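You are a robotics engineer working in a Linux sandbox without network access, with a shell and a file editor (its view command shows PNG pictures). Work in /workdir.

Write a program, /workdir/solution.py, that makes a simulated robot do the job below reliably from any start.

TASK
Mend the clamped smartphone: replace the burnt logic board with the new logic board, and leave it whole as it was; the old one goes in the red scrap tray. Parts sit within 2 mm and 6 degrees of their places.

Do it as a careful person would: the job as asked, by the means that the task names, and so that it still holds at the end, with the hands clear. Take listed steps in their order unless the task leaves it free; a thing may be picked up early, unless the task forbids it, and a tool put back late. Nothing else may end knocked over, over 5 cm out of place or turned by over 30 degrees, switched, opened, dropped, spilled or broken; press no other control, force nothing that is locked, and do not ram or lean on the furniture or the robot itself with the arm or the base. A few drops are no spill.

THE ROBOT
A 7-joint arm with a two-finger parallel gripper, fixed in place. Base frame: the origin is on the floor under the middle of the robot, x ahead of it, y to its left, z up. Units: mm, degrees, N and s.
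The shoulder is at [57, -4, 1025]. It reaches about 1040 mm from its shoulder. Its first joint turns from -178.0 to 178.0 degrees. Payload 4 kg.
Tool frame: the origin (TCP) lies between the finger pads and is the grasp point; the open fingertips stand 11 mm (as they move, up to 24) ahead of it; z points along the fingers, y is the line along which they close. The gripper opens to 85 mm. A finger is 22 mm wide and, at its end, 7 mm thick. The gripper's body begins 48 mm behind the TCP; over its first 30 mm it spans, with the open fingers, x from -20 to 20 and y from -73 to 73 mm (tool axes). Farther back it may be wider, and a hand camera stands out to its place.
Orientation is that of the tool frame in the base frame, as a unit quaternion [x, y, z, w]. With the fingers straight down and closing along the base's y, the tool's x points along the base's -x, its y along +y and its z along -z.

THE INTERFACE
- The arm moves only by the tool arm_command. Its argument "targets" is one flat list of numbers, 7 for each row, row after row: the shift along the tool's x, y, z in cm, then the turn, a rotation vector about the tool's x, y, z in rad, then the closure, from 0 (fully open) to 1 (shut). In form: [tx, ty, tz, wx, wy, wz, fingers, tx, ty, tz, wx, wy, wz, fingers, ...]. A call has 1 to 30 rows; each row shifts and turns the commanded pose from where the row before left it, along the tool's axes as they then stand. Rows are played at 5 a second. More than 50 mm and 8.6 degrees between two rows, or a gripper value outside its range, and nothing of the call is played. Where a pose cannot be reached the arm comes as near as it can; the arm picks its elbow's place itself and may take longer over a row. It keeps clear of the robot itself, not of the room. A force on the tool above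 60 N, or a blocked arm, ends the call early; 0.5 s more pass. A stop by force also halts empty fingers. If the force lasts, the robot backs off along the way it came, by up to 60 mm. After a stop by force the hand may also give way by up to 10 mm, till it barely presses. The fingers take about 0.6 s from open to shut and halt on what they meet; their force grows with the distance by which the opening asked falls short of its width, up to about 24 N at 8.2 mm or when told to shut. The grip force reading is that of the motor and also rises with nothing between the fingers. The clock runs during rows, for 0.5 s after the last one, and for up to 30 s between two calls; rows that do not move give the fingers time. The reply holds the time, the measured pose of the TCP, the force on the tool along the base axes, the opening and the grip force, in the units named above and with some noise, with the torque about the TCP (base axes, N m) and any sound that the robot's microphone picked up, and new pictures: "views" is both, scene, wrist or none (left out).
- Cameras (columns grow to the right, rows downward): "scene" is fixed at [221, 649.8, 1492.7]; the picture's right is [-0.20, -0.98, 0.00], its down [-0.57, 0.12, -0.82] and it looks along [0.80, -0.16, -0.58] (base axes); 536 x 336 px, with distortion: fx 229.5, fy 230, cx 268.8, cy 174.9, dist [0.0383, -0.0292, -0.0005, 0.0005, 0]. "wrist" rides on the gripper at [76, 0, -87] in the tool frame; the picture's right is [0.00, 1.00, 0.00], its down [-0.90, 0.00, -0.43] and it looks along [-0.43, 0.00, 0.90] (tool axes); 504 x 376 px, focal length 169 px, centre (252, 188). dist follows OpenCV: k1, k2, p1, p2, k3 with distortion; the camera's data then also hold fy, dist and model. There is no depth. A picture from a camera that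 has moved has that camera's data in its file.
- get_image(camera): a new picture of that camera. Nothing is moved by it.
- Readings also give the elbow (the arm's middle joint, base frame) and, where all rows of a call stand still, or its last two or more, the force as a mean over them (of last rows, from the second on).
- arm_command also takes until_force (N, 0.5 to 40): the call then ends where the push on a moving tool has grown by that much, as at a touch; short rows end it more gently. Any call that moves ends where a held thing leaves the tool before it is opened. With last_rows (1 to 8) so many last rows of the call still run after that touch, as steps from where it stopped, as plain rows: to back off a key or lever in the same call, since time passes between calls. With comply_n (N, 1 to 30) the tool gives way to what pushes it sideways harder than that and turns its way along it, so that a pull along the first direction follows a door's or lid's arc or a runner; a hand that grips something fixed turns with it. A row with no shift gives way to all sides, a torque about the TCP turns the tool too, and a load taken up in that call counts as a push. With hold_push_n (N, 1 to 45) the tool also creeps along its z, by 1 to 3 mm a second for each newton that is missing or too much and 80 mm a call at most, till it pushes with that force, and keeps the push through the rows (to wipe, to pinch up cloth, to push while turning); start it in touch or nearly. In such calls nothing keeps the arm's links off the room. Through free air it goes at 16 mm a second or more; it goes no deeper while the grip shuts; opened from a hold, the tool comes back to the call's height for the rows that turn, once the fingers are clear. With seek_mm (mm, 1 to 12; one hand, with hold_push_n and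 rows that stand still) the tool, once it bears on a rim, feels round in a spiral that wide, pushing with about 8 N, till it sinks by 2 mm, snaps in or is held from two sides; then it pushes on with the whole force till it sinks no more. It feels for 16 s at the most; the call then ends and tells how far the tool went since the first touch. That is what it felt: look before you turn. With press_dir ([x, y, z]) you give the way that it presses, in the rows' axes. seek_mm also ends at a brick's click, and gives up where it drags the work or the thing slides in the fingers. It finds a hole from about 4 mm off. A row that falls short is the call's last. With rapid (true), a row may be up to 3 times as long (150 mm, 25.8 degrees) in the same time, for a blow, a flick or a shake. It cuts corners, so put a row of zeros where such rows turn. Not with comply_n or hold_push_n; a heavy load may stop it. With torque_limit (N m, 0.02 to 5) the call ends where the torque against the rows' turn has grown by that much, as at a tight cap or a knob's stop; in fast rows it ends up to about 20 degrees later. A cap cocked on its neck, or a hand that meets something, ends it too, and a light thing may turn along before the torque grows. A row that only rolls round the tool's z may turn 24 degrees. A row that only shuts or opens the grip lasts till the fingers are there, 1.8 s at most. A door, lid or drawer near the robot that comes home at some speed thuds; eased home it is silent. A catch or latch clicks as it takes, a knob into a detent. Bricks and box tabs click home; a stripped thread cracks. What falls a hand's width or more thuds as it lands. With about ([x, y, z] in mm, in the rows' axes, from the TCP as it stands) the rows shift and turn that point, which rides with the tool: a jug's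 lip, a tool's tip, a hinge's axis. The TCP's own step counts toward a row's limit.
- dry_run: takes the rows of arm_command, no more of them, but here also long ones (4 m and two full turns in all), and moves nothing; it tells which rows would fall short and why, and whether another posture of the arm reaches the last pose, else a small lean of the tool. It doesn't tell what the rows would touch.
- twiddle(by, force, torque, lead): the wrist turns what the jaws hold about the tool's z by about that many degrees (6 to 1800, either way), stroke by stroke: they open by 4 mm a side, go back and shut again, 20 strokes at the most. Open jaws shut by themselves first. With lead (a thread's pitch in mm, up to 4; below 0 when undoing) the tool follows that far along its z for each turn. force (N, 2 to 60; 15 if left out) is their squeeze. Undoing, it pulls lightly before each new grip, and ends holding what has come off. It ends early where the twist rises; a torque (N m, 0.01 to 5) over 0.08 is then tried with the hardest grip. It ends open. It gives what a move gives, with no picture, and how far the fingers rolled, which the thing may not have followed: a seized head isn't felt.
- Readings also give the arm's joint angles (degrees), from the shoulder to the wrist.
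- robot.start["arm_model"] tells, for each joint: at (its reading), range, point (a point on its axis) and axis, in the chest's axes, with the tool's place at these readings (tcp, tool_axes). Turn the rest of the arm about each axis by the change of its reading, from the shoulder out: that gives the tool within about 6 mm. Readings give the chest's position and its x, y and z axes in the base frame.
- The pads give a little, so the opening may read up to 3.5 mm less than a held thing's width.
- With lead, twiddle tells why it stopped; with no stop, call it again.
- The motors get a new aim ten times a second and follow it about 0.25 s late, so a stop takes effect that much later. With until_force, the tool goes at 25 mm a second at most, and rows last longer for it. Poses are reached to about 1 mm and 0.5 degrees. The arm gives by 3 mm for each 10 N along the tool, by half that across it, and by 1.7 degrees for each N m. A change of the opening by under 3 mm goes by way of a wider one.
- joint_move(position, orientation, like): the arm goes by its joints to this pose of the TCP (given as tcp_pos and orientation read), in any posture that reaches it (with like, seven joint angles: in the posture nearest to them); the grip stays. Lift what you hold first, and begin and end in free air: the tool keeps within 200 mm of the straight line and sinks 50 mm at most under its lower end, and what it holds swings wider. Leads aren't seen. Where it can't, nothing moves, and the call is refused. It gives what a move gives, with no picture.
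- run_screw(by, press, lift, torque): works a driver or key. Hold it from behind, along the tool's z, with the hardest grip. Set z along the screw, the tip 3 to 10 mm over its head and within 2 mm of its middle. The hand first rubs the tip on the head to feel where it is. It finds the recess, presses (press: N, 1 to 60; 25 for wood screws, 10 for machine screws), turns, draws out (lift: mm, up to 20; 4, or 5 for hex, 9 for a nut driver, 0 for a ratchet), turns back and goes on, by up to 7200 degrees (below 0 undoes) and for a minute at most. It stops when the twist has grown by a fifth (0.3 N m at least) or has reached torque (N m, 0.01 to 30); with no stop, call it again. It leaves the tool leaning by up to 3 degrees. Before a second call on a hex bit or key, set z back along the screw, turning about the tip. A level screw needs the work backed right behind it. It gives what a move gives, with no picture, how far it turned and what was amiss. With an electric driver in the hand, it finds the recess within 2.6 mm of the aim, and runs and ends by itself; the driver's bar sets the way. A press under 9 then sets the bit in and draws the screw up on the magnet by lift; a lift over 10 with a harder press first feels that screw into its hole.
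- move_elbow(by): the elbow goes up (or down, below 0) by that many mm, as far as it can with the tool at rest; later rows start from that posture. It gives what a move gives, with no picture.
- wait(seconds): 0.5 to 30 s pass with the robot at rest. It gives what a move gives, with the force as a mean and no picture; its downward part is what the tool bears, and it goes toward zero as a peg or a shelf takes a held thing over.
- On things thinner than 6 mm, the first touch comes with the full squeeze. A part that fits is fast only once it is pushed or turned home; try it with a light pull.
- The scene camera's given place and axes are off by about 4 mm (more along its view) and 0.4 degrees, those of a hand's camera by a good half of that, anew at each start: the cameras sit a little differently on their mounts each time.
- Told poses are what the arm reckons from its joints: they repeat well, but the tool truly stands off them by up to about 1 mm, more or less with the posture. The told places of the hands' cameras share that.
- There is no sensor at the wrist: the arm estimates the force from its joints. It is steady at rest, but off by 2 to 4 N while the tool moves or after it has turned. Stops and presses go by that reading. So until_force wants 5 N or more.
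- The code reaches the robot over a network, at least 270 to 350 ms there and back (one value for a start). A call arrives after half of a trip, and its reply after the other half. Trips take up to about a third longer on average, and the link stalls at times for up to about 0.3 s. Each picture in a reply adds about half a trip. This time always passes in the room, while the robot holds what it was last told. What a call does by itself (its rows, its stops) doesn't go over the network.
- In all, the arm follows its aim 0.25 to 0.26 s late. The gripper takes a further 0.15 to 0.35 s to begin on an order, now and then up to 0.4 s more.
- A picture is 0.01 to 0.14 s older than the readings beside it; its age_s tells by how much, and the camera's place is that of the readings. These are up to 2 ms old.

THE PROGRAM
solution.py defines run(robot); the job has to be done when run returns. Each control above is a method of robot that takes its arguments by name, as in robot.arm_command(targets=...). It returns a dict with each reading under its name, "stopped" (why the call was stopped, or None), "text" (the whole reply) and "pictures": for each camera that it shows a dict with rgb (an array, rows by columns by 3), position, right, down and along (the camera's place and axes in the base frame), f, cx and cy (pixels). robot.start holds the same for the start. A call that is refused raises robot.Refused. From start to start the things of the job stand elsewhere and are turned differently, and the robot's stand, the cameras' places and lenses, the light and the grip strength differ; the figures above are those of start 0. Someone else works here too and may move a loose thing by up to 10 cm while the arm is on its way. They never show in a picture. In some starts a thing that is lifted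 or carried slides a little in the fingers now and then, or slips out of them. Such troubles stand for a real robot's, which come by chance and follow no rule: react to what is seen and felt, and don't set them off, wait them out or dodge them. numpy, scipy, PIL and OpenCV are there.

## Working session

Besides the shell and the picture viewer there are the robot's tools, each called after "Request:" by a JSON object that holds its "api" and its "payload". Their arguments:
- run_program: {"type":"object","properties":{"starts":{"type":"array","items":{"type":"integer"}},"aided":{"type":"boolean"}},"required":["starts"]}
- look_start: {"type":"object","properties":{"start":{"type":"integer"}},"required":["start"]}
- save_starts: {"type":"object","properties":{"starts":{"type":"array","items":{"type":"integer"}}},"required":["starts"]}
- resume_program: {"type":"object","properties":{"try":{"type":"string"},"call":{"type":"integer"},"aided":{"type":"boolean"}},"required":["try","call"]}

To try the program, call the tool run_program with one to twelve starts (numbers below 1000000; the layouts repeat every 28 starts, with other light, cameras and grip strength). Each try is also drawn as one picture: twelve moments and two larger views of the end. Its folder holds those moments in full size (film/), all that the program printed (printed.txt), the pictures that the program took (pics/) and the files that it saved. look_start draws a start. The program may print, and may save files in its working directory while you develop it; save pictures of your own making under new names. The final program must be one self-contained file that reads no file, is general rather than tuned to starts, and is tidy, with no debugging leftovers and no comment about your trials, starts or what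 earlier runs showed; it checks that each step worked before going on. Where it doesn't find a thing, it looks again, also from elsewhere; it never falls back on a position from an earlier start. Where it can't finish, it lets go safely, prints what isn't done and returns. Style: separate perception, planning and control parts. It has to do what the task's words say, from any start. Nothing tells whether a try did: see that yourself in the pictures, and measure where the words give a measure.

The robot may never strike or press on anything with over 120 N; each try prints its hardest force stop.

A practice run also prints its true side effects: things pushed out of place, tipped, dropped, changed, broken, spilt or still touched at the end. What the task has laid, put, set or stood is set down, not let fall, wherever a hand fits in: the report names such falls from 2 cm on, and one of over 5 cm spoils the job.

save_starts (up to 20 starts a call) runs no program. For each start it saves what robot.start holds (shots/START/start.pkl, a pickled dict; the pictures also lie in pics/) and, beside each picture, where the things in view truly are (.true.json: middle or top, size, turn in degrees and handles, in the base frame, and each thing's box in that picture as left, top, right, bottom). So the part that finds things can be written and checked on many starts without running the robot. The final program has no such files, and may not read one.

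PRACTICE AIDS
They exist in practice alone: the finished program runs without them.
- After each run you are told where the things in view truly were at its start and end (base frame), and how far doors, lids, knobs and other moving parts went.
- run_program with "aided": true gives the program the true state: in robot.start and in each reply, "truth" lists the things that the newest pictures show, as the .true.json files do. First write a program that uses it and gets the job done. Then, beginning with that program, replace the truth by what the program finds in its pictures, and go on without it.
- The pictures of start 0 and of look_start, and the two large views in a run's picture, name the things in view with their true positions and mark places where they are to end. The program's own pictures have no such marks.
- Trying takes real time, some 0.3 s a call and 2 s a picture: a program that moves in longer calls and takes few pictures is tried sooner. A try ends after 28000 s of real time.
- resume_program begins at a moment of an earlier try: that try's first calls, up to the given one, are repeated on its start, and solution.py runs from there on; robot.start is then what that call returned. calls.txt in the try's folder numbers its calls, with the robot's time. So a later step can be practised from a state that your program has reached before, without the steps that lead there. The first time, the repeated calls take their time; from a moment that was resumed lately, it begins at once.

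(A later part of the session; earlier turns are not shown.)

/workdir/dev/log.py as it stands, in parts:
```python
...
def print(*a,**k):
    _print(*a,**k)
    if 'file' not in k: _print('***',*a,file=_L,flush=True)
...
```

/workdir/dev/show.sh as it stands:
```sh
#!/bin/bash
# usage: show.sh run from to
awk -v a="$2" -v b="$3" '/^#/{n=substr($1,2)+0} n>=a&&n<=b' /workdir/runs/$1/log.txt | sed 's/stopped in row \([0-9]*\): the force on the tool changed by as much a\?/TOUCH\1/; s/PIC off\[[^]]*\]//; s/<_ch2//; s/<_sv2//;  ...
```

Request:
{"api": "run_program", "payload": {"starts": [47,48,49,50,51,52,53,54,55,56,57,58], "aided": true}}

```text
start 47: the program ran to its end; ended at 378 s after 198 calls; force stops 0; side effects: none; picture: runs/036_start47/film.png
truly, at the start (base frame, mm): new logic board middle [414.0, 579.0, 779.0], turned -38.0 degrees; back shell middle [481.0, 438.0, 784.0], turned -45.0 degrees; red scrap tray top [592.0, 306.0, 764.0], turned -45.0 degrees; small block rest middle [414.0, 579.0, 768.0], turned -38.0 degrees; ribbed rest middle [564.0, 493.0, 768.0], turned -45.0 degrees; data cable USB plug middle [520.0, 617.0, 764.0], turned -45.0 degrees; red scrap tray middle [592.0, 306.0, 769.0], turned -45.0 degrees
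truly, at the end (base frame, mm): back shell middle [481.0, 438.0, 784.0], turned -45.0 degrees; burnt logic board middle [581.0, 312.0, 767.0], turned -45.0 degrees; red scrap tray top [592.0, 306.0, 764.0], turned -45.0 degrees; ribbed rest middle [564.0, 493.0, 768.0], turned -45.0 degrees; small block rest middle [414.0, 579.0, 768.0], turned -38.0 degrees; red scrap tray middle [592.0, 306.0, 769.0], turned -45.0 degrees; data cable USB plug middle [520.0, 617.0, 764.0], turned -45.0 degrees; soldering iron cord middle [594.0, 596.0, 765.0]; soldering iron middle [761.0, 527.0, 785.0], turned 45.0 degrees; soldering station middle [582.0, 707.0, 783.0], turned -45.0 degrees; sim tray middle [507.0, 713.0, 761.0], turned -124.0 degrees; iron rest middle [753.0, 520.0, 776.0], turned -45.0 degrees; stencil pouch middle [537.0, 763.0, 761.0], turned -134.0 degrees; parts tray middle [484.0, 812.0, 770.0], turned -132.0 degrees; soldering tile middle [856.0, 417.0, 761.0], turned -45.0 degrees; glass dish middle [813.0, 672.0, 776.0], turned -45.0 degrees
truly, parts that move: soldering station dial turns from 0 (shut) to 140 (open) degrees: 0 at the start, 0 to 0 on the way, 0 at the end
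done: take the back shell off
done: take the board guard off
done: take the ribbon connector off
done: put the burnt logic board in the scrap tray
done: fit the new logic board
done: fit the ribbon connector
done: fit the board guard
done: fit the back shell

start 48: the program ran to its end; ended at 459 s after 236 calls; force stops 0; side effects: none; picture: runs/036_start48/film.png
truly, at the start (base frame, mm): new logic board middle [445.0, 573.0, 779.0], turned -12.0 degrees; back shell middle [516.0, 403.0, 784.0], turned -45.0 degrees; red scrap tray top [627.0, 271.0, 764.0], turned -45.0 degrees; small block rest middle [445.0, 573.0, 768.0], turned -12.0 degrees; ribbed rest middle [599.0, 458.0, 768.0], turned -45.0 degrees; red scrap tray middle [627.0, 271.0, 769.0], turned -45.0 degrees; data cable USB plug middle [555.0, 582.0, 764.0], turned -45.0 degrees
truly, at the end (base frame, mm): back shell middle [516.0, 403.0, 784.0], turned -45.0 degrees; burnt logic board middle [617.0, 277.0, 767.0], turned -45.0 degrees; red scrap tray top [628.0, 271.0, 764.0], turned -45.0 degrees; ribbed rest middle [599.0, 458.0, 768.0], turned -45.0 degrees; red scrap tray middle [628.0, 271.0, 769.0], turned -45.0 degrees; data cable USB plug middle [555.0, 582.0, 764.0], turned -45.0 degrees; small block rest middle [445.0, 573.0, 768.0], turned -12.0 degrees; soldering iron cord middle [629.0, 561.0, 765.0]; soldering iron middle [796.0, 492.0, 785.0], turned 45.0 degrees; soldering station middle [617.0, 672.0, 783.0], turned -45.0 degrees; sim tray middle [542.0, 678.0, 761.0], turned -124.0 degrees; iron rest middle [788.0, 485.0, 776.0], turned -45.0 degrees; parts tray middle [519.0, 777.0, 770.0], turned -132.0 degrees; soldering tile middle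 [891.0, 382.0, 761.0], turned -45.0 degrees; rosin tub lid middle [653.0, 780.0, 784.0], turned -95.0 degrees; glass dish middle [848.0, 637.0, 776.0], turned -45.0 degrees
truly, parts that move: tweezer leg turns from 0 (shut) to 3 (open) degrees: -0 at the start, -0 to -0 on the way, -0 at the end; soldering station dial turns from 0 (shut) to 140 (open) degrees: 0 at the start, 0 to 0 on the way, 0 at the end
done: take the back shell off
done: take the board guard off
done: take the ribbon connector off
done: put the burnt logic board in the scrap tray
done: fit the new logic board
done: fit the ribbon connector
done: fit the board guard
back shell: it sits askew in the fingers
back shell: it slipped out of the fingers
done: fit the back shell

start 49: the program ran to its end; ended at 499 s after 228 calls; force stops 0; side effects: none; picture: runs/036_start49/film.png
truly, at the start (base frame, mm): new logic board middle [364.0, 660.0, 779.0], turned -38.0 degrees; back shell middle [445.0, 474.0, 784.0], turned -45.0 degrees; red scrap tray top [556.0, 342.0, 764.0], turned -45.0 degrees; red scrap tray middle [556.0, 342.0, 769.0], turned -45.0 degrees; board change leaflet middle [791.0, 157.0, 893.0], turned -45.0 degrees
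truly, at the end (base frame, mm): back shell middle [445.0, 474.0, 784.0], turned -45.0 degrees; burnt logic board middle [545.0, 347.0, 767.0], turned -46.0 degrees; red scrap tray top [556.0, 342.0, 764.0], turned -45.0 degrees; ribbed rest middle [528.0, 528.0, 768.0], turned -45.0 degrees; red scrap tray middle [556.0, 342.0, 769.0], turned -45.0 degrees; data cable USB plug middle [484.0, 653.0, 764.0], turned -45.0 degrees; soldering iron cord middle [558.0, 632.0, 765.0]; small block rest middle [364.0, 660.0, 768.0], turned -38.0 degrees; soldering iron middle [725.0, 563.0, 785.0], turned 45.0 degrees; soldering station middle [546.0, 742.0, 783.0], turned -45.0 degrees; sim tray middle [472.0, 749.0, 761.0], turned -124.0 degrees; iron rest middle [717.0, 555.0, 776.0], turned -45.0 degrees; stencil pouch middle [501.0, 799.0, 761.0], turned -134.0 degrees; parts tray middle [449.0, 848.0, 770.0], turned -132.0 degrees; soldering tile middle [820.0, 453.0, 761.0], turned -45.0 degrees; rosin tub lid middle [582.0, 850.0, 784.0], turned -95.0 degrees
truly, parts that move: soldering station dial turns from 0 (shut) to 140 (open) degrees: 0 at the start, 0 to 0 on the way, 0 at the end; top pedestal drawer slides from 0 (shut) to 455 (open) mm: 0 at the start, 0 to 0 on the way, 0 at the end
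back shell: it slipped out of the fingers
done: take the back shell off
done: take the board guard off
done: take the ribbon connector off
done: put the burnt logic board in the scrap tray
done: fit the new logic board
done: fit the ribbon connector
done: fit the board guard
done: fit the back shell

start 50: the program ran to its end; ended at 200 s after 99 calls; force stops 0; side effects: none; picture: runs/036_start50/film.png
truly, at the start (base frame, mm): new logic board middle [365.0, 707.0, 779.0], turned -29.0 degrees; back shell middle [445.0, 545.0, 784.0], turned -45.0 degrees; red scrap tray top [556.0, 412.0, 764.0], turned -45.0 degrees
truly, at the end (base frame, mm): new logic board middle [365.0, 707.0, 779.0], turned -29.0 degrees; ribbon connector middle [429.0, 461.0, 761.0], turned -45.0 degrees; board guard middle [361.0, 507.0, 762.0], turned -45.0 degrees; back shell middle [284.0, 637.0, 764.0], turned -45.0 degrees; burnt logic board middle [473.0, 517.0, 782.0], turned -45.0 degrees; red scrap tray top [556.0, 412.0, 764.0], turned -45.0 degrees; ribbed rest middle [528.0, 599.0, 768.0], turned -45.0 degrees; red scrap tray middle [556.0, 412.0, 769.0], turned -45.0 degrees; soldering iron cord middle [558.0, 702.0, 765.0]; data cable USB plug middle [484.0, 723.0, 764.0], turned -45.0 degrees; small block rest middle [365.0, 707.0, 768.0], turned -29.0 degrees; soldering iron middle [725.0, 634.0, 785.0], turned 45.0 degrees; iron rest middle [717.0, 626.0, 776.0], turned -45.0 degrees; soldering station middle [546.0, 813.0, 783.0], turned -45.0 degrees; sim tray middle [472.0, 820.0, 761.0], turned -124.0 degrees; blue repair board middle [794.0, 544.0, 765.0], turned -36.0 degrees
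truly, parts that move: soldering station dial turns from 0 (shut) to 140 (open) degrees: 0 at the start, 0 to 0 on the way, 0 at the end
done: take the back shell off
done: take the board guard off
done: take the ribbon connector off
burnt logic board: the fingers closed to 57.1 mm
stopped: it slipped out of the fingers
not done: put the burnt logic board in the scrap tray; fit the new logic board; fit the ribbon connector; fit the board guard; fit the back shell

start 51: the program ran to its end; ended at 488 s after 203 calls; force stops 0; side effects: none; picture: runs/036_start51/film.png
truly, at the start (base frame, mm): new logic board middle [427.0, 545.0, 779.0], turned -38.0 degrees; back shell middle [516.0, 403.0, 784.0], turned -45.0 degrees; red scrap tray top [627.0, 271.0, 764.0], turned -45.0 degrees; small block rest middle [427.0, 545.0, 768.0], turned -38.0 degrees
truly, at the end (base frame, mm): new logic board middle [544.0, 376.0, 782.0], turned -45.0 degrees; ribbon connector middle [508.0, 411.0, 784.0], turned -45.0 degrees; board guard middle [417.0, 636.0, 762.0], turned -45.0 degrees; back shell middle [342.0, 484.0, 764.0], turned -45.0 degrees; burnt logic board middle [617.0, 278.0, 767.0], turned -46.0 degrees; red scrap tray top [627.0, 271.0, 764.0], turned -45.0 degrees; small block rest middle [427.0, 545.0, 768.0], turned -38.0 degrees; data cable USB plug middle [555.0, 582.0, 764.0], turned -45.0 degrees; sim tray middle [543.0, 678.0, 761.0], turned -124.0 degrees; data cable middle [359.0, 773.0, 762.0]; connector strip middle [490.0, 743.0, 766.0], turned -42.0 degrees; ribbed rest middle [599.0, 457.0, 768.0], turned -45.0 degrees; gasket card middle [514.0, 744.0, 769.0], turned -132.0 degrees; soldering station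 dial middle [578.0, 708.0, 780.0], turned to 0.0 degrees (shut 0.0, open 140.0); connector strip middle [502.0, 757.0, 766.0], turned -42.0 degrees; soldering iron cord middle [629.0, 561.0, 765.0]
truly, parts that move: soldering station dial turns from 0 (shut) to 140 (open) degrees: 0 at the start, 0 to 0 on the way, 0 at the end; top pedestal drawer slides from 0 (shut) to 455 (open) mm: 0 at the start, 0 to 0 on the way, 0 at the end
done: take the back shell off
done: take the board guard off
done: take the ribbon connector off
done: put the burnt logic board in the scrap tray
done: fit the new logic board
done: fit the ribbon connector
board guard: the arm fell short of a pose
board guard: the arm fell short of a pose
board guard: the arm fell short of a pose
board guard: the arm fell short of a pose
board guard: the arm fell short of a pose
board guard: the arm fell short of a pose
board guard: the arm fell short of a pose
board guard: the arm fell short of a pose
board guard: the arm fell short of a pose
board guard: the arm fell short of a pose
board guard: the arm fell short of a pose
board guard: the arm fell short of a pose
board guard: the arm fell short of a pose
board guard: the arm fell short of a pose
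board guard: the arm fell short of a pose
board guard: the arm fell short of a pose
stopped: the board guard could not be handled
not done: fit the board guard; fit the back shell

start 52: the program ran to its end; ended at 371 s after 198 calls; force stops 0; side effects: none; picture: runs/036_start52/film.png
truly, at the start (base frame, mm): new logic board middle [407.0, 625.0, 779.0], turned -69.0 degrees; back shell middle [516.0, 474.0, 784.0], turned -45.0 degrees; red scrap tray top [627.0, 342.0, 764.0], turned -45.0 degrees; small block rest middle [407.0, 625.0, 768.0], turned -69.0 degrees; ribbed rest middle [599.0, 528.0, 768.0], turned -45.0 degrees; red scrap tray middle [627.0, 342.0, 769.0], turned -45.0 degrees
truly, at the end (base frame, mm): back shell middle [516.0, 474.0, 784.0], turned -45.0 degrees; burnt logic board middle [617.0, 348.0, 767.0], turned -45.0 degrees; red scrap tray top [627.0, 342.0, 764.0], turned -45.0 degrees; ribbed rest middle [599.0, 528.0, 768.0], turned -45.0 degrees; red scrap tray middle [627.0, 342.0, 769.0], turned -45.0 degrees; data cable USB plug middle [555.0, 653.0, 764.0], turned -45.0 degrees; small block rest middle [407.0, 625.0, 768.0], turned -69.0 degrees; soldering iron cord middle [629.0, 632.0, 765.0]; soldering iron middle [796.0, 563.0, 785.0], turned 45.0 degrees; soldering station middle [617.0, 742.0, 783.0], turned -45.0 degrees; sim tray middle [542.0, 749.0, 761.0], turned -124.0 degrees; iron rest middle [788.0, 555.0, 776.0], turned -45.0 degrees; soldering station dial middle [577.0, 778.0, 780.0], turned to 0.0 degrees (shut 0.0, open 140.0); stencil pouch middle [572.0, 799.0, 761.0], turned -134.0 degrees; soldering tile middle [891.0, 453.0, 761.0], turned -45.0 degrees;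 glass dish middle [848.0, 707.0, 776.0], turned -45.0 degrees
truly, parts that move: top pedestal drawer slides from 0 (shut) to 455 (open) mm: 0 at the start, 0 to 0 on the way, 0 at the end; soldering station dial turns from 0 (shut) to 140 (open) degrees: 0 at the start, 0 to 0 on the way, 0 at the end
done: take the back shell off
done: take the board guard off
done: take the ribbon connector off
done: put the burnt logic board in the scrap tray
done: fit the new logic board
done: fit the ribbon connector
done: fit the board guard
done: fit the back shell

start 53: the program ran to its end; ended at 402 s after 203 calls; force stops 0; side effects: none; picture: runs/036_start53/film.png
truly, at the start (base frame, mm): new logic board middle [373.0, 581.0, 779.0], turned -66.0 degrees; back shell middle [516.0, 474.0, 784.0], turned -45.0 degrees; red scrap tray top [627.0, 342.0, 764.0], turned -45.0 degrees; small block rest middle [373.0, 581.0, 768.0], turned -66.0 degrees
truly, at the end (base frame, mm): back shell middle [516.0, 474.0, 784.0], turned -45.0 degrees; burnt logic board middle [616.0, 347.0, 767.0], turned -45.0 degrees; red scrap tray top [628.0, 342.0, 764.0], turned -45.0 degrees; ribbed rest middle [599.0, 528.0, 768.0], turned -45.0 degrees; red scrap tray middle [628.0, 342.0, 769.0], turned -45.0 degrees; small block rest middle [373.0, 581.0, 768.0], turned -66.0 degrees; data cable USB plug middle [555.0, 653.0, 764.0], turned -45.0 degrees; soldering iron cord middle [629.0, 632.0, 765.0]; soldering iron middle [796.0, 563.0, 785.0], turned 45.0 degrees; soldering station middle [617.0, 742.0, 783.0], turned -45.0 degrees; sim tray middle [542.0, 749.0, 761.0], turned -124.0 degrees; iron rest middle [788.0, 555.0, 776.0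], turned -45.0 degrees; parts tray middle [519.0, 848.0, 770.0], turned -132.0 degrees; soldering tile middle [891.0, 453.0, 761.0], turned -45.0 degrees; rosin tub lid middle [653.0, 850.0, 784.0], turned -95.0 degrees; data cable middle [358.0, 844.0, 762.0]
truly, parts that move: soldering station dial turns from 0 (shut) to 140 (open) degrees: 0 at the start, 0 to 0 on the way, 0 at the end; top pedestal drawer slides from 0 (shut) to 455 (open) mm: 0 at the start, 0 to 0 on the way, 0 at the end
done: take the back shell off
done: take the board guard off
done: take the ribbon connector off
done: put the burnt logic board in the scrap tray
done: fit the new logic board
done: fit the ribbon connector
done: fit the board guard
done: fit the back shell

start 54: the program ran to its end; ended at 397 s after 201 calls; force stops 0; side effects: none; picture: runs/036_start54/film.png
truly, at the start (base frame, mm): new logic board middle [343.0, 582.0, 779.0], turned -23.0 degrees; back shell middle [445.0, 403.0, 784.0], turned -45.0 degrees; red scrap tray top [556.0, 271.0, 764.0], turned -45.0 degrees; red scrap tray middle [556.0, 271.0, 769.0], turned -45.0 degrees; ribbed rest middle [528.0, 458.0, 768.0], turned -45.0 degrees; data cable USB plug middle [484.0, 582.0, 764.0], turned -45.0 degrees; soldering iron cord middle [558.0, 561.0, 765.0]; small block rest middle [343.0, 582.0, 768.0], turned -23.0 degrees; soldering iron middle [725.0, 492.0, 785.0], turned 45.0 degrees; iron rest middle [718.0, 485.0, 776.0], turned -45.0 degrees; soldering station middle [546.0, 672.0, 783.0], turned -45.0 degrees
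truly, at the end (base frame, mm): back shell middle [445.0, 403.0, 784.0], turned -45.0 degrees; burnt logic board middle [546.0, 277.0, 767.0], turned -46.0 degrees; red scrap tray top [557.0, 271.0, 764.0], turned -45.0 degrees; ribbed rest middle [528.0, 458.0, 768.0], turned -45.0 degrees; red scrap tray middle [557.0, 271.0, 769.0], turned -45.0 degrees; data cable USB plug middle [484.0, 582.0, 764.0], turned -45.0 degrees; soldering iron cord middle [558.0, 561.0, 765.0]; small block rest middle [343.0, 582.0, 768.0], turned -23.0 degrees; soldering iron middle [725.0, 492.0, 785.0], turned 45.0 degrees; soldering station middle [546.0, 672.0, 783.0], turned -45.0 degrees; sim tray middle [472.0, 678.0, 761.0], turned -124.0 degrees; iron rest middle [718.0, 485.0, 776.0], turned -45.0 degrees; soldering station dial middle [507.0, 708.0, 780.0], turned to 0.0 degrees (shut 0.0, open 140.0); stencil pouch middle [501.0, 728.0, 761.0], turned -134.0 degrees; parts tray middle [449.0, 777.0, 770.0], turned -132.0 degrees; soldering tile middle [820.0, 382.0, 761.0], turned -45.0 degrees
truly, parts that move: soldering station dial turns from 0 (shut) to 140 (open) degrees: 0 at the start, 0 to 0 on the way, 0 at the end; top pedestal drawer slides from 0 (shut) to 455 (open) mm: 0 at the start, 0 to 0 on the way, 0 at the end
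done: take the back shell off
done: take the board guard off
done: take the ribbon connector off
burnt logic board: the fingers closed to 53.6 mm
done: put the burnt logic board in the scrap tray
done: fit the new logic board
done: fit the ribbon connector
done: fit the board guard
done: fit the back shell

start 55: the program ran to its end; ended at 390 s after 221 calls; force stops 0; side effects: none; picture: runs/036_start55/film.png
truly, at the start (base frame, mm): new logic board middle [358.0, 651.0, 779.0], turned -41.0 degrees; back shell middle [516.0, 545.0, 784.0], turned -45.0 degrees; red scrap tray top [627.0, 412.0, 764.0], turned -45.0 degrees; red scrap tray middle [627.0, 412.0, 769.0], turned -45.0 degrees; ribbed rest middle [599.0, 599.0, 768.0], turned -45.0 degrees; small block rest middle [358.0, 651.0, 768.0], turned -41.0 degrees
truly, at the end (base frame, mm): back shell middle [516.0, 545.0, 784.0], turned -45.0 degrees; burnt logic board middle [613.0, 421.0, 767.0], turned -46.0 degrees; red scrap tray top [626.0, 413.0, 764.0], turned -45.0 degrees; ribbed rest middle [599.0, 599.0, 768.0], turned -45.0 degrees; red scrap tray middle [626.0, 413.0, 769.0], turned -45.0 degrees; small block rest middle [358.0, 651.0, 768.0], turned -41.0 degrees; data cable USB plug middle [555.0, 723.0, 764.0], turned -45.0 degrees; soldering iron cord middle [629.0, 702.0, 765.0]; soldering iron middle [796.0, 634.0, 785.0], turned 45.0 degrees; soldering station middle [617.0, 813.0, 783.0], turned -45.0 degrees; sim tray middle [542.0, 820.0, 761.0], turned -124.0 degrees; iron rest middle [788.0, 626.0, 776.0], turned -45.0 degrees; soldering station dial middle [577.0, 849.0, 780.0], turned to 0.0 degrees (shut 0.0, open 140.0); stencil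 pouch middle [572.0, 869.0, 761.0], turned -134.0 degrees; gasket card middle [514.0, 886.0, 769.0], turned -132.0 degrees; connector strip middle [489.0, 885.0, 766.0], turned -42.0 degrees
truly, parts that move: soldering station dial turns from 0 (shut) to 140 (open) degrees: 0 at the start, 0 to 0 on the way, 0 at the end
done: take the back shell off
done: take the board guard off
done: take the ribbon connector off
done: put the burnt logic board in the scrap tray
done: fit the new logic board
done: fit the ribbon connector
done: fit the board guard
done: fit the back shell

start 56: the program ran to its end; ended at 369 s after 189 calls; force stops 0; side effects: none; picture: runs/036_start56/film.png
truly, at the start (base frame, mm): new logic board middle [463.0, 555.0, 779.0], turned -60.0 degrees; back shell middle [552.0, 438.0, 784.0], turned -45.0 degrees; red scrap tray top [663.0, 306.0, 764.0], turned -45.0 degrees; small block rest middle [463.0, 555.0, 768.0], turned -60.0 degrees
truly, at the end (base frame, mm): back shell middle [552.0, 438.0, 784.0], turned -45.0 degrees; burnt logic board middle [652.0, 314.0, 767.0], turned -46.0 degrees; red scrap tray top [663.0, 306.0, 764.0], turned -45.0 degrees; ribbed rest middle [634.0, 493.0, 768.0], turned -45.0 degrees; small block rest middle [463.0, 555.0, 768.0], turned -60.0 degrees; red scrap tray middle [663.0, 306.0, 769.0], turned -45.0 degrees; data cable USB plug middle [591.0, 617.0, 764.0], turned -45.0 degrees; soldering iron cord middle [664.0, 596.0, 765.0]; soldering iron middle [832.0, 527.0, 785.0], turned 45.0 degrees; soldering station middle [652.0, 707.0, 783.0], turned -45.0 degrees; sim tray middle [578.0, 713.0, 761.0], turned -124.0 degrees; iron rest middle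 [824.0, 520.0, 776.0], turned -45.0 degrees; stencil pouch middle [608.0, 763.0, 761.0], turned -134.0 degrees; gasket card middle [549.0, 780.0, 769.0], turned -132.0 degrees; connector strip middle [525.0, 779.0, 766.0], turned -42.0 degrees; blue repair board middle [900.0, 438.0, 765.0], turned -36.0 degrees
truly, parts that move: soldering station dial turns from 0 (shut) to 140 (open) degrees: 0 at the start, 0 to 0 on the way, 0 at the end
done: take the back shell off
done: take the board guard off
done: take the ribbon connector off
done: put the burnt logic board in the scrap tray
done: fit the new logic board
done: fit the ribbon connector
done: fit the board guard
done: fit the back shell

start 57: the program ran to its end; ended at 2279 s after 1355 calls; force stops 0; side effects: none; picture: runs/036_start57/film.png
truly, at the start (base frame, mm): new logic board middle [391.0, 671.0, 779.0], turned -48.0 degrees; back shell middle [481.0, 509.0, 784.0], turned -45.0 degrees; red scrap tray top [592.0, 377.0, 764.0], turned -45.0 degrees; small block rest middle [391.0, 671.0, 768.0], turned -48.0 degrees
truly, at the end (base frame, mm): back shell middle [481.0, 509.0, 784.0], turned -45.0 degrees; burnt logic board middle [580.0, 384.0, 767.0], turned -46.0 degrees; red scrap tray top [592.0, 377.0, 764.0], turned -45.0 degrees; ribbed rest middle [564.0, 564.0, 768.0], turned -45.0 degrees; red scrap tray middle [592.0, 377.0, 769.0], turned -45.0 degrees; data cable USB plug middle [520.0, 688.0, 764.0], turned -45.0 degrees; small block rest middle [391.0, 671.0, 768.0], turned -48.0 degrees; soldering iron cord middle [594.0, 667.0, 765.0]; soldering iron middle [761.0, 598.0, 785.0], turned 45.0 degrees; soldering station middle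 [582.0, 777.0, 783.0], turned -45.0 degrees; sim tray middle [507.0, 784.0, 761.0], turned -124.0 degrees; iron rest middle [753.0, 590.0, 776.0], turned -45.0 degrees; stencil pouch middle [537.0, 834.0, 761.0], turned -134.0 degrees; blue repair board middle [829.0, 508.0, 765.0], turned -36.0 degrees; parts tray middle [484.0, 883.0, 770.0], turned -132.0 degrees; soldering tile middle [856.0, 488.0, 761.0], turned -45.0 degrees
truly, parts that move: soldering station dial turns from 0 (shut) to 140 (open) degrees: 0 at the start, 0 to 0 on the way, 0 at the end; top pedestal drawer slides from 0 (shut) to 455 (open) mm: 0 at the start, 0 to 0 on the way, 0 at the end
done: take the back shell off
done: take the board guard off
ribbon connector: it slipped out of the fingers
done: take the ribbon connector off
done: put the burnt logic board in the scrap tray
new logic board: it does not go into its seat
new logic board: it does not go into its seat
new logic board: it does not go into its seat
new logic board: it does not go into its seat
new logic board: it does not go into its seat
new logic board: it does not go into its seat
new logic board: it does not go into its seat
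new logic board: it does not go into its seat
new logic board: it does not go into its seat
new logic board: it does not go into its seat
new logic board: it does not go into its seat
new logic board: it does not go into its seat
new logic board: it does not go into its seat
new logic board: it slipped out of the fingers
new logic board: it is no longer between the fingers
done: fit the new logic board
done: fit the ribbon connector
done: fit the board guard
done: fit the back shell

start 58: the program ran to its end; ended at 270 s after 108 calls; force stops 0; side effects: none; picture: runs/036_start58/film.png
truly, at the start (base frame, mm): new logic board middle [415.0, 658.0, 779.0], turned -58.0 degrees; back shell middle [516.0, 474.0, 784.0], turned -45.0 degrees; red scrap tray top [627.0, 342.0, 764.0], turned -45.0 degrees; red scrap tray middle [627.0, 342.0, 769.0], turned -45.0 degrees
truly, at the end (base frame, mm): new logic board middle [415.0, 658.0, 779.0], turned -58.0 degrees; ribbon connector middle [456.0, 431.0, 761.0], turned -46.0 degrees; board guard middle [298.0, 651.0, 762.0], turned -45.0 degrees; back shell middle [356.0, 565.0, 764.0], turned -45.0 degrees; burnt logic board middle [543.0, 446.0, 782.0], turned -45.0 degrees; red scrap tray top [627.0, 342.0, 764.0], turned -45.0 degrees; ribbed rest middle [599.0, 528.0, 768.0], turned -45.0 degrees; red scrap tray middle [627.0, 342.0, 769.0], turned -45.0 degrees; soldering iron cord middle [629.0, 632.0, 765.0]; data cable USB plug middle [555.0, 653.0, 764.0], turned -45.0 degrees; small block rest middle [415.0, 658.0, 768.0], turned -58.0 degrees; soldering iron middle [796.0, 563.0, 785.0], turned 45.0 degrees; iron rest middle [788.0, 555.0, 776.0], turned -45.0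 degrees; soldering station middle [617.0, 742.0, 783.0], turned -45.0 degrees; blue repair board middle [865.0, 473.0, 765.0], turned -36.0 degrees; soldering tile middle [891.0, 453.0, 761.0], turned -45.0 degrees
truly, parts that move: soldering station dial turns from 0 (shut) to 140 (open) degrees: 0 at the start, 0 to 0 on the way, 0 at the end
back shell: it slipped out of the fingers
done: take the back shell off
done: take the board guard off
done: take the ribbon connector off
burnt logic board: the fingers closed to 55.5 mm
stopped: it slipped out of the fingers
not done: put the burnt logic board in the scrap tray; fit the new logic board; fit the ribbon connector; fit the board guard; fit the back shell
```

```bash
cd /workdir && for s in 50 58; do n=$(grep -B12 "closed to" runs/036_start$s/log.txt | grep -m1 '^#' | sed 's/#\([0-9]*\).*/\1/'); W=210 dev/show.sh 036_start$s $((n-1)) $((n+18)) | grep -v settled; echo; done
```

```text
#84 t174.6 rise<sight tip[92.1 -70.8] low46.2 y180 p-11.8 w15.6 F[0 1 -3] 
#85 t176.4 sight<transfer tip[41.6 0.2] low45.7 y180 p-15.2 w55.7 F[0 1 -3] 
#86 t177.8 sight<transfer tip[42.6 0.1] low39.8 y180 p-15.2 w55.7 F[0 2 -1] 
 fit board sight<transfer n1 [39.5 0.2 19.5 0 0 0.1] d[0 0.2 0 0 0 0.1] e0.92 c0.91 s1.00
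#87 t179.2 home_in<reach_for tip[42.7 0.5] low25.4 y180 p-15.2 w55.7 F[0 3 -1] 
#88 t180.3 home_in<reach_for tip[41.2 0.6] low26.3 y180 p-15.2 w55.7 F[0 3 -2] 
#89 t181.5 home_in<reach_for tip[42.8 0.2] low25.8 y180 p-15.2 w55.7 F[0 2 -2] 
#90 t182.6 home_in<reach_for tip[41.3 0.1] low25.5 y-180 p-14.7 w55.7 F[-1 2 -2] 
#91 t185.7 feel_down<reach_for tip[41.6 0.2] low19.6 y-180 p-14.7 w55.7 F[1 -2 0] TOUCH11 
#92 t187.3 feel_down<reach_for tip[41.4 -0.2] low19.1 y-180 p-14.7 w56.4 F[0 -3 4] 
#93 t188.6 ease<reach_for tip[41.4 -0.3] low19.2 y-180 p-14.7 w56.9 F[2 0 -2] 
#94 t190.7 set_opening<pick tip[41.7 -0.3] low18.8 y-180 p-14.8 w57.1 F[4 2 0] 
#95 t192.5 set_opening<pick tip[41.6 -0.3] low18.9 y-180 p-14.7 w57.1 F[2 0 0] 
*** burnt logic board: the fingers closed to 57.1 mm
#96 t193.9 rise<recover tip[41.5 0.5] low34.3 y-180 p-14.8 w55.2 F[2 0 1] stopped in row 3: the held thing left the tool; the commande 
#97 t195.3 rise<recover tip[41.6 1 ] low34.4 y-180 p-14.8 w55.2 F[2 -2 0] 
*** stopped: it slipped out of the fingers
*** not done: put the burnt logic board in the scrap tray; fit the new logic board; fit the ribbon connector; fit the board guard; fit the back shell
#98 t197.4 withdraw<run tip[41.7 0.2] low144.5 y-180 p-14.8 w55.2 F[3 0 0] 
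#99 t199.5 set_opening<withdraw tip[39.8 0.5] low153.4 y-180 p-14.8 w85.2 F[2 0 0] 

#94 t242.5 let_go<park tip[32.5 -73 ] low23.2 y178 p-11.8 w16.0 F[1 -2 -5] 
 fit nector let_go<park n1 [-12 -71.5 0 0 0 -0.5] d[0.3 0.2 0 0 0 -0.3] e0.91 c0.93 s1.00
*** done: take the ribbon connector off
 grip burnt logic board [39.5 0 19.5 0 0 0 ] (-5, -0.4, -15, 0.0) overlap 0.4
#95 t244.1 rise<sight tip[32.9 -74.1] low44.8 y178 p-11.8 w16.0 F[0 -1 -5] 
#96 t245.6 sight<transfer tip[40.9 -0.2] low45.1 y-180 p-15.0 w56.0 F[1 0 -2] 
#97 t246.8 sight<transfer tip[41.3 -0.2] low40.3 y-180 p-15.0 w56.0 F[-2 0 -1] 
 fit board sight<transfer n1 [40 -0.1 19.5 0 0 0.4] d[0.5 -0.1 0 0 0 0.4] e0.89 c0.91 s1.00
#98 t248.3 home_in<reach_for tip[42.5 0.1] low25.8 y-179 p-15.0 w56.0 F[2 0 0] 
#99 t249.4 home_in<reach_for tip[42.1 0.1] low25.9 y-179 p-15.0 w56.0 F[2 -1 -1] 
#100 t252.8 feel_down<reach_for tip[42.4 -0.4] low18.9 y-179 p-15.0 w57.5 F[0 0 2] TOUCH12 
#101 t254.4 feel_down<reach_for tip[42.4 -0.4] low18.8 y-179 p-15.0 w57.5 F[-1 -2 4] 
#102 t256.5 ease<reach_for tip[42.4 -0.4] low18.8 y-179 p-15.1 w57.2 F[0 -2 -1] 
#103 t258.8 set_opening<pick tip[42.1 0 ] low19.7 y-179 p-15.2 w55.5 F[2 4 -5] 
#104 t262.2 set_opening<pick tip[42.5 -0.5] low19.1 y-179 p-15.1 w57.2 F[-1 0 -1] 
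*** burnt logic board: the fingers closed to 55.5 mm
#105 t263.6 rise<recover tip[42.2 0.9] low33.8 y-179 p-15.1 w55.5 F[-1 1 -1] stopped in row 3: the held thing left the tool; the commande 
#106 t265.0 rise<recover tip[42.6 0.1] low33.4 y-179 p-15.1 w55.5 F[-2 -1 0] 
*** stopped: it slipped out of the fingers
*** not done: put the burnt logic board in the scrap tray; fit the new logic board; fit the ribbon connector; fit the board guard; fit the back shell
#107 t267.2 withdraw<run tip[42.1 0.3] low144.0 y-180 p-15.1 w55.5 F[1 0 -1] 
#108 t269.4 set_opening<withdraw tip[39.9 0.3] low152.6 y-180 p-15.1 w85.2 F[0 -1 -1] 
```

```bash
cd /workdir && n=$(grep -B6 "fell short" runs/036_start51/log.txt | grep -m1 '^#' | sed 's/#\([0-9]*\).*/\1/'); W=300 dev/show.sh 036_start51 $((n)) $((n+12)) | grep -v settled; python3 dev/sum.py 036_start51 | cut -c1-200
```

```text
#154 t303.1 sight<transfer tip[-256.5 49.3] low57.5 y86 p-6.3 w58.1 F[1 0 1] J[62 80 -10 2 7 104 -22] r-22 b104 SHORT out of reach, approached as far as the arm can: row 17 (row 17: joint 4 at its end (1 is at the shoulder); short by 4.0 mm and 3.0 degrees)
*** board guard: the arm fell short of a pose
#155 t305.6 rise<loosen_up tip[-247.9 20.3] low160.8 y86 p-6.3 w58.1 F[1 0 -1] J[61 66 -11 14 7 106 -23] r-22 b106
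#156 t311.6 unfold<loosen_up tip[-241.5 3 ] low199.5 y180 p0.0 w58.1 F[0 0 1] 
 grip board guard [-235 94.8 0 0 0 0.5] (0, 0.0, -12, 180) overlap 0.0
#157 t316.4 sight<transfer tip[-239 44.5] low123.0 y90 p-5.3 w58.1 F[1 0 1] J[62 74 35 2 -36 110 -16] r-17 b110 SHORT out of reach, approached as far as the arm can: row 14 (row 14: joint 4 at its end (1 is at the shoulder); short by 8.0 mm and 7.0 degrees)
*** board guard: the arm fell short of a pose
#158 t317.9 rise<loosen_up tip[-234.3 29.5] low159.7 y90 p-5.3 w58.1 F[1 0 0] J[65 66 35 14 -34 107 -12] r-17 b105
#159 t323.4 unfold<loosen_up tip[-226.7 7.3] low200.1 y180 p-0.0 w58.1 F[0 0 0] 
 grip board guard [-235 94.8 0 0 0 0.5] (0, 0.0, -12, 180) overlap 0.0
#160 t328.4 sight<transfer tip[-231.9 45.4] low125.2 y94 p-5.3 w58.1 F[0 0 0] J[62 74 32 2 -32 110 -12] r-13 b110 SHORT out of reach, approached as far as the arm can: row 13 (row 13: joint 4 at its end (1 is at the shoulder); short by 4.0 mm and 3.0 degrees)
*** board guard: the arm fell short of a pose
#161 t329.8 rise<loosen_up tip[-227.7 30.7] low160.5 y94 p-5.2 w58.1 F[1 -1 0] J[65 66 32 15 -30 106 -8] r-13 b105
#162 t335.1 unfold<loosen_up tip[-221.5 9.1] low200.1 y-180 p-0.1 w58.1 F[1 0 1] 
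 grip board guard [-235 94.8 0 0 0 0.5] (0, 0.0, -12, 180) overlap 0.0
#163 t340.1 sight<transfer tip[-228.3 45.8] low125.2 y94 p-5.3 w58.1 F[1 0 0] J[61 74 30 2 -31 110 -12] r-12 b109 SHORT out of reach, approached as far as the arm can: row 13 (row 13: joint 4 at its end (1 is at the shoulder); short by 5.0 mm and 4.0 degrees)
*** board guard: the arm fell short of a pose
#164 t341.5 rise<loosen_up tip[-224.2 30.7] low159.2 y94 p-5.5 w58.1 F[1 0 0] J[64 66 30 15 -29 106 -8] r-12 b106
#165 t346.8 unfold<loosen_up tip[-217.8 10.1] low200.0 y-180 p-0.0 w58.1 F[0 1 0] 
 grip board guard [-235 94.8 0 0 0 0.5] (0, 0.0, -12, 180) overlap 0.0
#166 t350.5 sight<transfer tip[-226.1 44.4] low130.0 y100 p-5.4 w58.1 F[1 -1 1] J[61 73 23 2 -23 110 -6] r-6 b111 SHORT out of reach, approached as far as the arm can: row 12 (row 12: joint 4 at its end (1 is at the shoulder); short by 3.0 mm and 3.0 degrees)
*** board guard: the arm fell short of a pose
036_start51 t487.6 shell @-180,-66 | guard @-244,12 | conne @32,-71 | tray @164,-17 | board | conne #154!board guard: the arm fell short of a pose #157!board guard: the arm fell short of a pose #160!b
```

```bash
cd /workdir && python3 dev/sum.py 036_start57 | cut -c1-700; W=170 dev/show.sh 036_start57 92 165 | grep -v "settled\|home_in\|follow" | cut -c1-150
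```

```text
036_start57 t2278.7 shell @-180,-48 | guard @-56,-87 | conne #74!ribbon connector: SLIP | tray #89:H[1.7,0.5,-1.4,0.4,0.4,1.4] @161,-18 | boardx107 #167!new logic board: it does not go into its seat @-266,30 #249!new logic board: it does not go into its seat @-285,-2 #334!new logic board: it does not go into its seat @-284,-20 #418!new logic board: it does not go into its seat @-284,-1 #496!new logic board: it does not go into its seat @-286,-19 #576!new logic board: it does not go into its seat @-285,0 #660!new logic board: it does not go into its seat @-286,-17 #742!new logic board: it does not go into its seat @-284,1 #825!new logic board: it does not go into its seat @-285,-14 #910!new l
#92 t201.6 feel_down<lower_onto tip[161.3 -18 ] low4.0 y179 p-15.4 w50.8 F[0 0 2] TOUCH12 
#93 t203.2 feel_down<lower_onto tip[161.1 -17.8] low3.7 y179 p-15.5 w50.8 F[-1 0 5] 
#94 t204.5 ease<let_go tip[161.1 -18.1] low3.9 y179 p-15.4 w50.8 F[-1 0 2] 
#95 t206.7 set_opening<let_go tip[160.8 -18.5] low4.6 y179 p-15.4 w56.0 F[0 1 0] 
#96 t208.2 let_go<scrap tip[161 -18.6] low12.2 y179 p-15.4 w56.0 F[0 1 -1] 
#97 t209.7 let_go<scrap tip[160.6 -18.6] low26.6 y179 p-15.5 w56.0 F[0 0 -2] 
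 fit board let_go<scrap n1 [158.6 -18.8 4 0 0 -0.8] d[-1.7 -1.5 0 0 0 -1 ] e0.88 c0.90 s1.00
*** done: put the burnt logic board in the scrap tray
 grip new logic board [-178.2 51.2 16.2 0 0 -1.8] (4, -0.4, 24, 0.0) overlap -7.5
#98 t211.2 rise<sight tip[161.5 -18.2] low45.1 y179 p-15.4 w56.0 F[0 1 -2] 
#99 t214.1 sight<transfer tip[-180.9 51.7] low46.0 y178 p23.7 w56.0 F[2 1 -1] 
#100 t215.4 sight<transfer tip[-180.6 51.1] low35.9 y178 p23.7 w56.0 F[2 3 -1] 
 fit board sight<transfer n1 [-178.2 51 16.2 0 0 -2.1] d[0.1 -0.2 0 0 0 -0.3] e0.85 c0.84 s1.00
#105 t222.1 feel_down<reach_for tip[-180.6 50.7] low16.7 y178 p23.7 w56.0 F[0 0 1] 
#106 t224.1 set_opening<pick tip[-181.1 50.6] low15.7 y178 p23.7 w50.8 F[0 0 2] 
 fit board pick<transfer n1 [-178.3 50.6 16.2 0 0 -2.6] d[-0.1 -0.4 0 0 0 -0.5] e0.88 c0.81 s0.83
#107 t226.4 pick<transfer tip[-181.5 51.2] low24.7 y178 p23.7 w50.8 F[0 0 -2] 
#108 t227.5 rise<pick tip[-181.2 51.1] low34.6 y178 p23.7 w50.8 F[0 0 -3] 
#109 t228.8 carry<pick tip[-181.1 51.3] low35.4 y178 p23.7 w50.8 F[0 0 -2] TRUE[-0.4 0.3 0.5] -0 tilt0/0
 in hand vs nominal [-0.3 0 0.1 0.1 0.3 -0.7]
#110 t233.5 carry<install tip[37.7 0.9] low34.5 y-177 p23.5 w50.8 F[0 0 -2] TRUE[0 -0.2 0.4] -0 tilt1/0
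 in hand vs nominal [-0.3 0 0.1 0.1 0.3 -0.7]
#111 t235.2 install<transfer tip[37.5 0.7] low27.1 y-177 p23.7 w50.8 F[0 0 -1] TRUE[0.3 0 0.8] -1 tilt1/0
 in hand vs nominal [-0.3 0 0.1 0.1 0.3 -0.7]
#116 t241.7 feel_down<push_home tip[37.5 0.3] low24.4 y-176 p24.1 w50.8 F[0 0 1] TOUCH6 
#117 t243.4 feel_down<push_home tip[37.5 0.3] low24.3 y-176 p24.0 w50.8 F[-1 -2 5] 
#118 t244.8 ease<push_home tip[37.5 0.3] low24.4 y-176 p24.1 w50.8 F[-1 0 0] TRUE[0.3 0.3 1.4] 0 tilt0/0
 in hand vs nominal [-0.3 0 0.1 0.1 0.3 -0.7]
#119 t246.2 install<transfer tip[37.6 0.3] low25.5 y-177 p23.6 w50.8 F[-1 1 0] TRUE[0.2 0.3 1.4] -1 tilt1/0
 in hand vs nominal [-0.3 0 0.1 0.1 0.3 -0.7]
#121 t249.4 feel_down<push_home tip[37.6 0.1] low24.5 y-177 p23.6 w50.8 F[0 -2 2] TOUCH6 
#122 t251.1 feel_down<push_home tip[37.6 0.3] low24.5 y-177 p23.6 w50.8 F[-1 -3 5] 
#123 t252.5 ease<push_home tip[37.5 0.2] low24.5 y-177 p23.6 w50.8 F[0 -2 0] TRUE[0.3 0.5 0.4] -0 tilt1/0
 in hand vs nominal [-0.3 0 0.1 0.1 0.3 -0.7]
#124 t254.2 install<transfer tip[37 0] low25.7 y-177 p23.6 w50.8 F[1 -1 0] TRUE[0.1 0 1.2] 1 tilt1/0
 in hand vs nominal [-0.3 0 0.1 0.1 0.3 -0.7]
#126 t257.5 feel_down<push_home tip[36.5 -0.4] low23.6 y-177 p23.6 w50.8 F[0 -1 2] TOUCH6 
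#127 t259.2 feel_down<push_home tip[36.3 -0.5] low23.4 y-177 p23.7 w50.8 F[-2 -2 7] 
#128 t260.7 ease<push_home tip[36.5 -0.4] low23.7 y-177 p23.7 w50.8 F[-1 -1 2] TRUE[0.5 0.3 1.2] -0 tilt1/0
 in hand vs nominal [-0.3 0 0.1 0.1 0.3 -0.7]
#129 t262.5 install<transfer tip[38.8 0.7] low26.4 y-176 p24.0 w50.8 F[0 -1 0] TRUE[0.4 -0.1 0.5] 0 tilt0/0
 in hand vs nominal [-0.3 0 0.1 0.1 0.3 -0.7]
#134 t269.1 feel_down<push_home tip[37.7 0.2] low24.5 y-177 p23.5 w50.8 F[-1 -1 1] TOUCH6 
#135 t270.8 feel_down<push_home tip[37.8 0.3] low24.4 y-177 p23.5 w50.8 F[-1 -1 5] 
#136 t272.2 ease<push_home tip[37.7 0.3] low24.5 y-177 p23.5 w50.8 F[0 0 2] TRUE[0.1 0.4 0.4] -0 tilt1/0
 in hand vs nominal [-0.3 0 0.1 0.1 0.3 -0.7]
#137 t273.6 install<transfer tip[37.9 1.2] low25.6 y-177 p23.9 w50.8 F[-2 0 -1] TRUE[0.6 0.1 1.3] 0 tilt0/0
 in hand vs nominal [-0.3 0 0.1 0.1 0.3 -0.7]
#142 t279.8 feel_down<push_home tip[37.9 1.5] low24.6 y-177 p23.5 w50.8 F[1 0 2] TOUCH4 
#143 t281.4 feel_down<push_home tip[37.6 2 ] low24.5 y-177 p23.4 w50.8 F[1 -1 7] 
#144 t282.9 ease<push_home tip[37.5 1.4] low24.6 y-177 p23.5 w50.8 F[0 -2 3] TRUE[0.4 0.6 1.3] -0 tilt1/0
 in hand vs nominal [-0.3 0 0.1 0.1 0.3 -0.7]
#145 t284.4 install<transfer tip[37.5 -1 ] low26.3 y-176 p23.9 w50.8 F[2 1 1] TRUE[0.4 0.2 0.6] 0 tilt0/0
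 in hand vs nominal [-0.3 0 0.1 0.1 0.3 -0.7]
#150 t291.0 feel_down<push_home tip[38.1 -0.2] low24.3 y-177 p23.5 w50.8 F[0 -1 1] TOUCH6 
#151 t292.6 feel_down<push_home tip[38.1 -0.1] low24.2 y-177 p23.5 w50.8 F[0 -1 5] 
#152 t294.1 ease<push_home tip[37.9 -0.5] low24.2 y-177 p23.5 w50.8 F[-1 -1 1] TRUE[-0.1 -0.3 0.7] -0 tilt1/0
 in hand vs nominal [-0.3 0 0.1 0.1 0.3 -0.7]
#153 t295.5 install<transfer tip[35.5 -0.5] low25.8 y-176 p23.9 w50.8 F[0 -1 0] TRUE[0.1 0.4 1.1] 0 tilt0/0
 in hand vs nominal [-0.3 0 0.1 0.1 0.3 -0.7]
#157 t301.0 feel_down<push_home tip[35.9 -0.3] low24.2 y-177 p23.9 w50.8 F[0 0 1] TOUCH5 
#158 t302.6 feel_down<push_home tip[35.8 -0.4] low23.8 y-176 p23.9 w50.8 F[-4 -4 7] 
#159 t304.1 ease<push_home tip[36.1 -0.2] low24.1 y-177 p23.9 w50.8 F[-3 -1 2] TRUE[-0.4 0.2 0.8] 0 tilt1/0
 in hand vs nominal [-0.3 0 0.1 0.1 0.3 -0.7]
#160 t305.8 install<transfer tip[39 1] low26.1 y-177 p23.6 w50.8 F[0 0 1] TRUE[0.2 -0.3 0.8] -0 tilt1/0
 in hand vs nominal [-0.3 0 0.1 0.1 0.3 -0.7]
#165 t312.2 feel_down<push_home tip[38.6 0.3] low24.4 y-177 p23.6 w50.8 F[0 0 1] TOUCH6 
```

```bash
cd /workdir && W=170 dev/show.sh 036_start57 76 90 | grep -v "settled\|home_in" | cut -c1-150; cat > /tmp/a.py <<'E'
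import re,glob,numpy as np
np.set_printoptions(suppress=True,precision=2,linewidth=170)
R={}
for d in sorted(glob.glob('/workdir/runs/03[3-6]*')):
    L=open(d+'/log.txt').read().splitlines(); got={}; last={}
    for l in L:
        m=re.match(r'\s+fit (.{6}) (sight|pick)<transfer n1 \[([^]]*)\]',l)
        if m:
            n=m.group(1).strip(); v=np.array(m.group(3).split(),float)
            if m.group(2)=='sight': last[n]=v
            elif n not in got and n in last: got[n]=np.r_[last[n][[0,1,5]],v[[0,1,5]]]
    for n,v in got.items(): R.setdefault(n,[]).append((d[-11:],v))
for n,r in R.items():
    a=np.array([v for _,v in r]); print(n,len(a),'mean',a.mean(0),'sd',a.std(0))
    for d,v in r:
        if abs(v[5])>0.9 or abs(v[2])>0.9: print('    ',d,v)
E
python3 /tmp/a.py
```

```text
#76 t157.5 rise<look_around tip[65.7 -72.1] low70.5 y-180 p-12.1 w8.0 F[-1 0 -2] 
#77 t161.3 look_from<look_around tip[28.8 -174.9] low82.2 y94 p15.1 w85.2 F[1 -1 -1] J[38 29 -15 112 17 26 -15] r0 b25 
#78 t171.8 look_from<look_around tip[-12.8 -74.4] low81.5 y-176 p0.2 w85.2 F[0 0 0] J[33 54 -41 70 35 68 64] r87 b62 
 found ribbon connector [12.1 -65.3 0 0 0 15.4] truth [12.4 -65.7 1.8] yaw15 tilt0
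*** done: take the ribbon connector off
 grip burnt logic board [39.5 0 19.5 0 0 0 ] (-5, -0.4, -15, 0.0) overlap 0.4
#79 t174.6 sight<transfer tip[42.1 0.8] low46.2 y180 p-14.9 w55.2 F[0 0 -1] 
#80 t175.8 sight<transfer tip[42.2 0.4] low40.9 y180 p-14.9 w55.2 F[-1 1 0] 
 fit board sight<transfer n1 [39.6 -0.1 19.5 0 0 0.1] d[0.1 -0.1 0 0 0 0.1] e0.77 c0.92 s1.00
#83 t182.3 feel_down<reach_for tip[41.8 -0.2] low18.8 y180 p-14.9 w55.6 F[-1 0 1] TOUCH12 
#84 t184.0 feel_down<reach_for tip[41.8 -0.1] low18.7 y180 p-14.9 w55.6 F[-1 -1 4] 
#85 t185.3 ease<reach_for tip[41.8 -0.4] low19.1 y180 p-14.9 w55.2 F[1 0 -1] 
#86 t187.3 set_opening<pick tip[41.8 0 ] low19.4 y180 p-14.9 w50.8 F[-1 0 -2] 
 fit board pick<transfer n1 [40.4 0.5 19.5 0 0 2.6] d[0.8 0.6 0 0 0 2.6] e0.68 c0.87 s0.72
#87 t189.5 pick<transfer tip[41.4 0 ] low27.6 y180 p-14.9 w50.8 F[0 0 1] 
#88 t190.6 rise<pick tip[41.8 -0.4] low34.2 y180 p-14.9 w50.8 F[0 1 -1] 
#89 t191.8 carry<pick tip[41.9 -0.5] low33.9 y180 p-14.9 w50.8 F[1 1 -1] TRUE[-1.3 -0.5 0.3] -3 tilt0/0
 fit board follow<check_hold n1 [40.4 0 34 0 0 2.5] d[0 0 0 0 0 -0.1] e0.68 c0.88 s0.94
 in hand vs nominal [1.7 0.5 -1.4 0.4 0.4 1.4]
#90 t195.1 carry<scrap tip[161.9 -18.1] low35.6 y179 p-15.4 w50.8 F[-1 2 1] TRUE[-1.6 0.2 1.7] -1 tilt0/0
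 fit board follow<check_hold n1 [160.8 -17.7 34.6 0.2 -0.2 0.3] d[-0.2 -0.1 0 0 -0.1 0 ] e0.87 c0.89 s0.97
 in hand vs nominal [1.7 0.5 -1.4 0.4 0.4 1.4]
 fit p tray scrap<transfer n1 [172.3 -15.1 0 0 0 0.4] d[0.4 0.1 0 0 0 0.4] e0.75 c1.00 s0.72
shell 46 mean [ 0.31  0.14 -0.09  0.21  0.13 -0.05] sd [0.3  0.21 0.08 0.29 0.23 0.11]
guard 45 mean [39.5   0.19  0.21 39.52  0.22  0.31] sd [0.24 0.22 0.23 0.26 0.28 0.26]
nector 45 mean [-10.68  -0.06  -0.02 -10.7   -0.01   0.1 ] sd [0.34 0.21 0.14 0.3  0.26 0.4 ]
     035_start43 [-10.5   0.1   0.  -10.9  -0.1   1. ]
     036_start58 [-10.7   0.1  -0.2 -11.3   0.3   1.3]
board 43 mean [39.78  0.19  0.18 39.96  0.27  0.53] sd [0.31 0.37 0.37 0.36 0.33 0.67]
     033_start19 [39.8  0.2  0.4 40.1  0.5  1.4]
     033_start20 [39.6  0.6  0.  40.   0.4  1.1]
     033_start24 [40.   0.2  0.  39.7  0.5  1.1]
     033_start25 [40.2  0.3  0.3 39.6  0.3  1. ]
     034_start32 [39.8 -0.3  1.7 39.7  0.4  1.5]
     034_start33 [40.1  0.5  0.3 40.4  0.4  1.1]
     035_start45 [39.7 -0.1 -0.1 40.3  0.3  1.9]
     036_start49 [39.6  0.6  0.4 39.9  0.6  1. ]
     036_start54 [39.6  0.2 -0.1 39.6  0.2  1.4]
     036_start55 [39.4  0.8  0.4 40.1  0.7  1.5]
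     036_start56 [39.7  0.9  0.8 39.8  0.3  1. ]
     036_start57 [39.6 -0.1  0.1 40.4  0.5  2.6]
```

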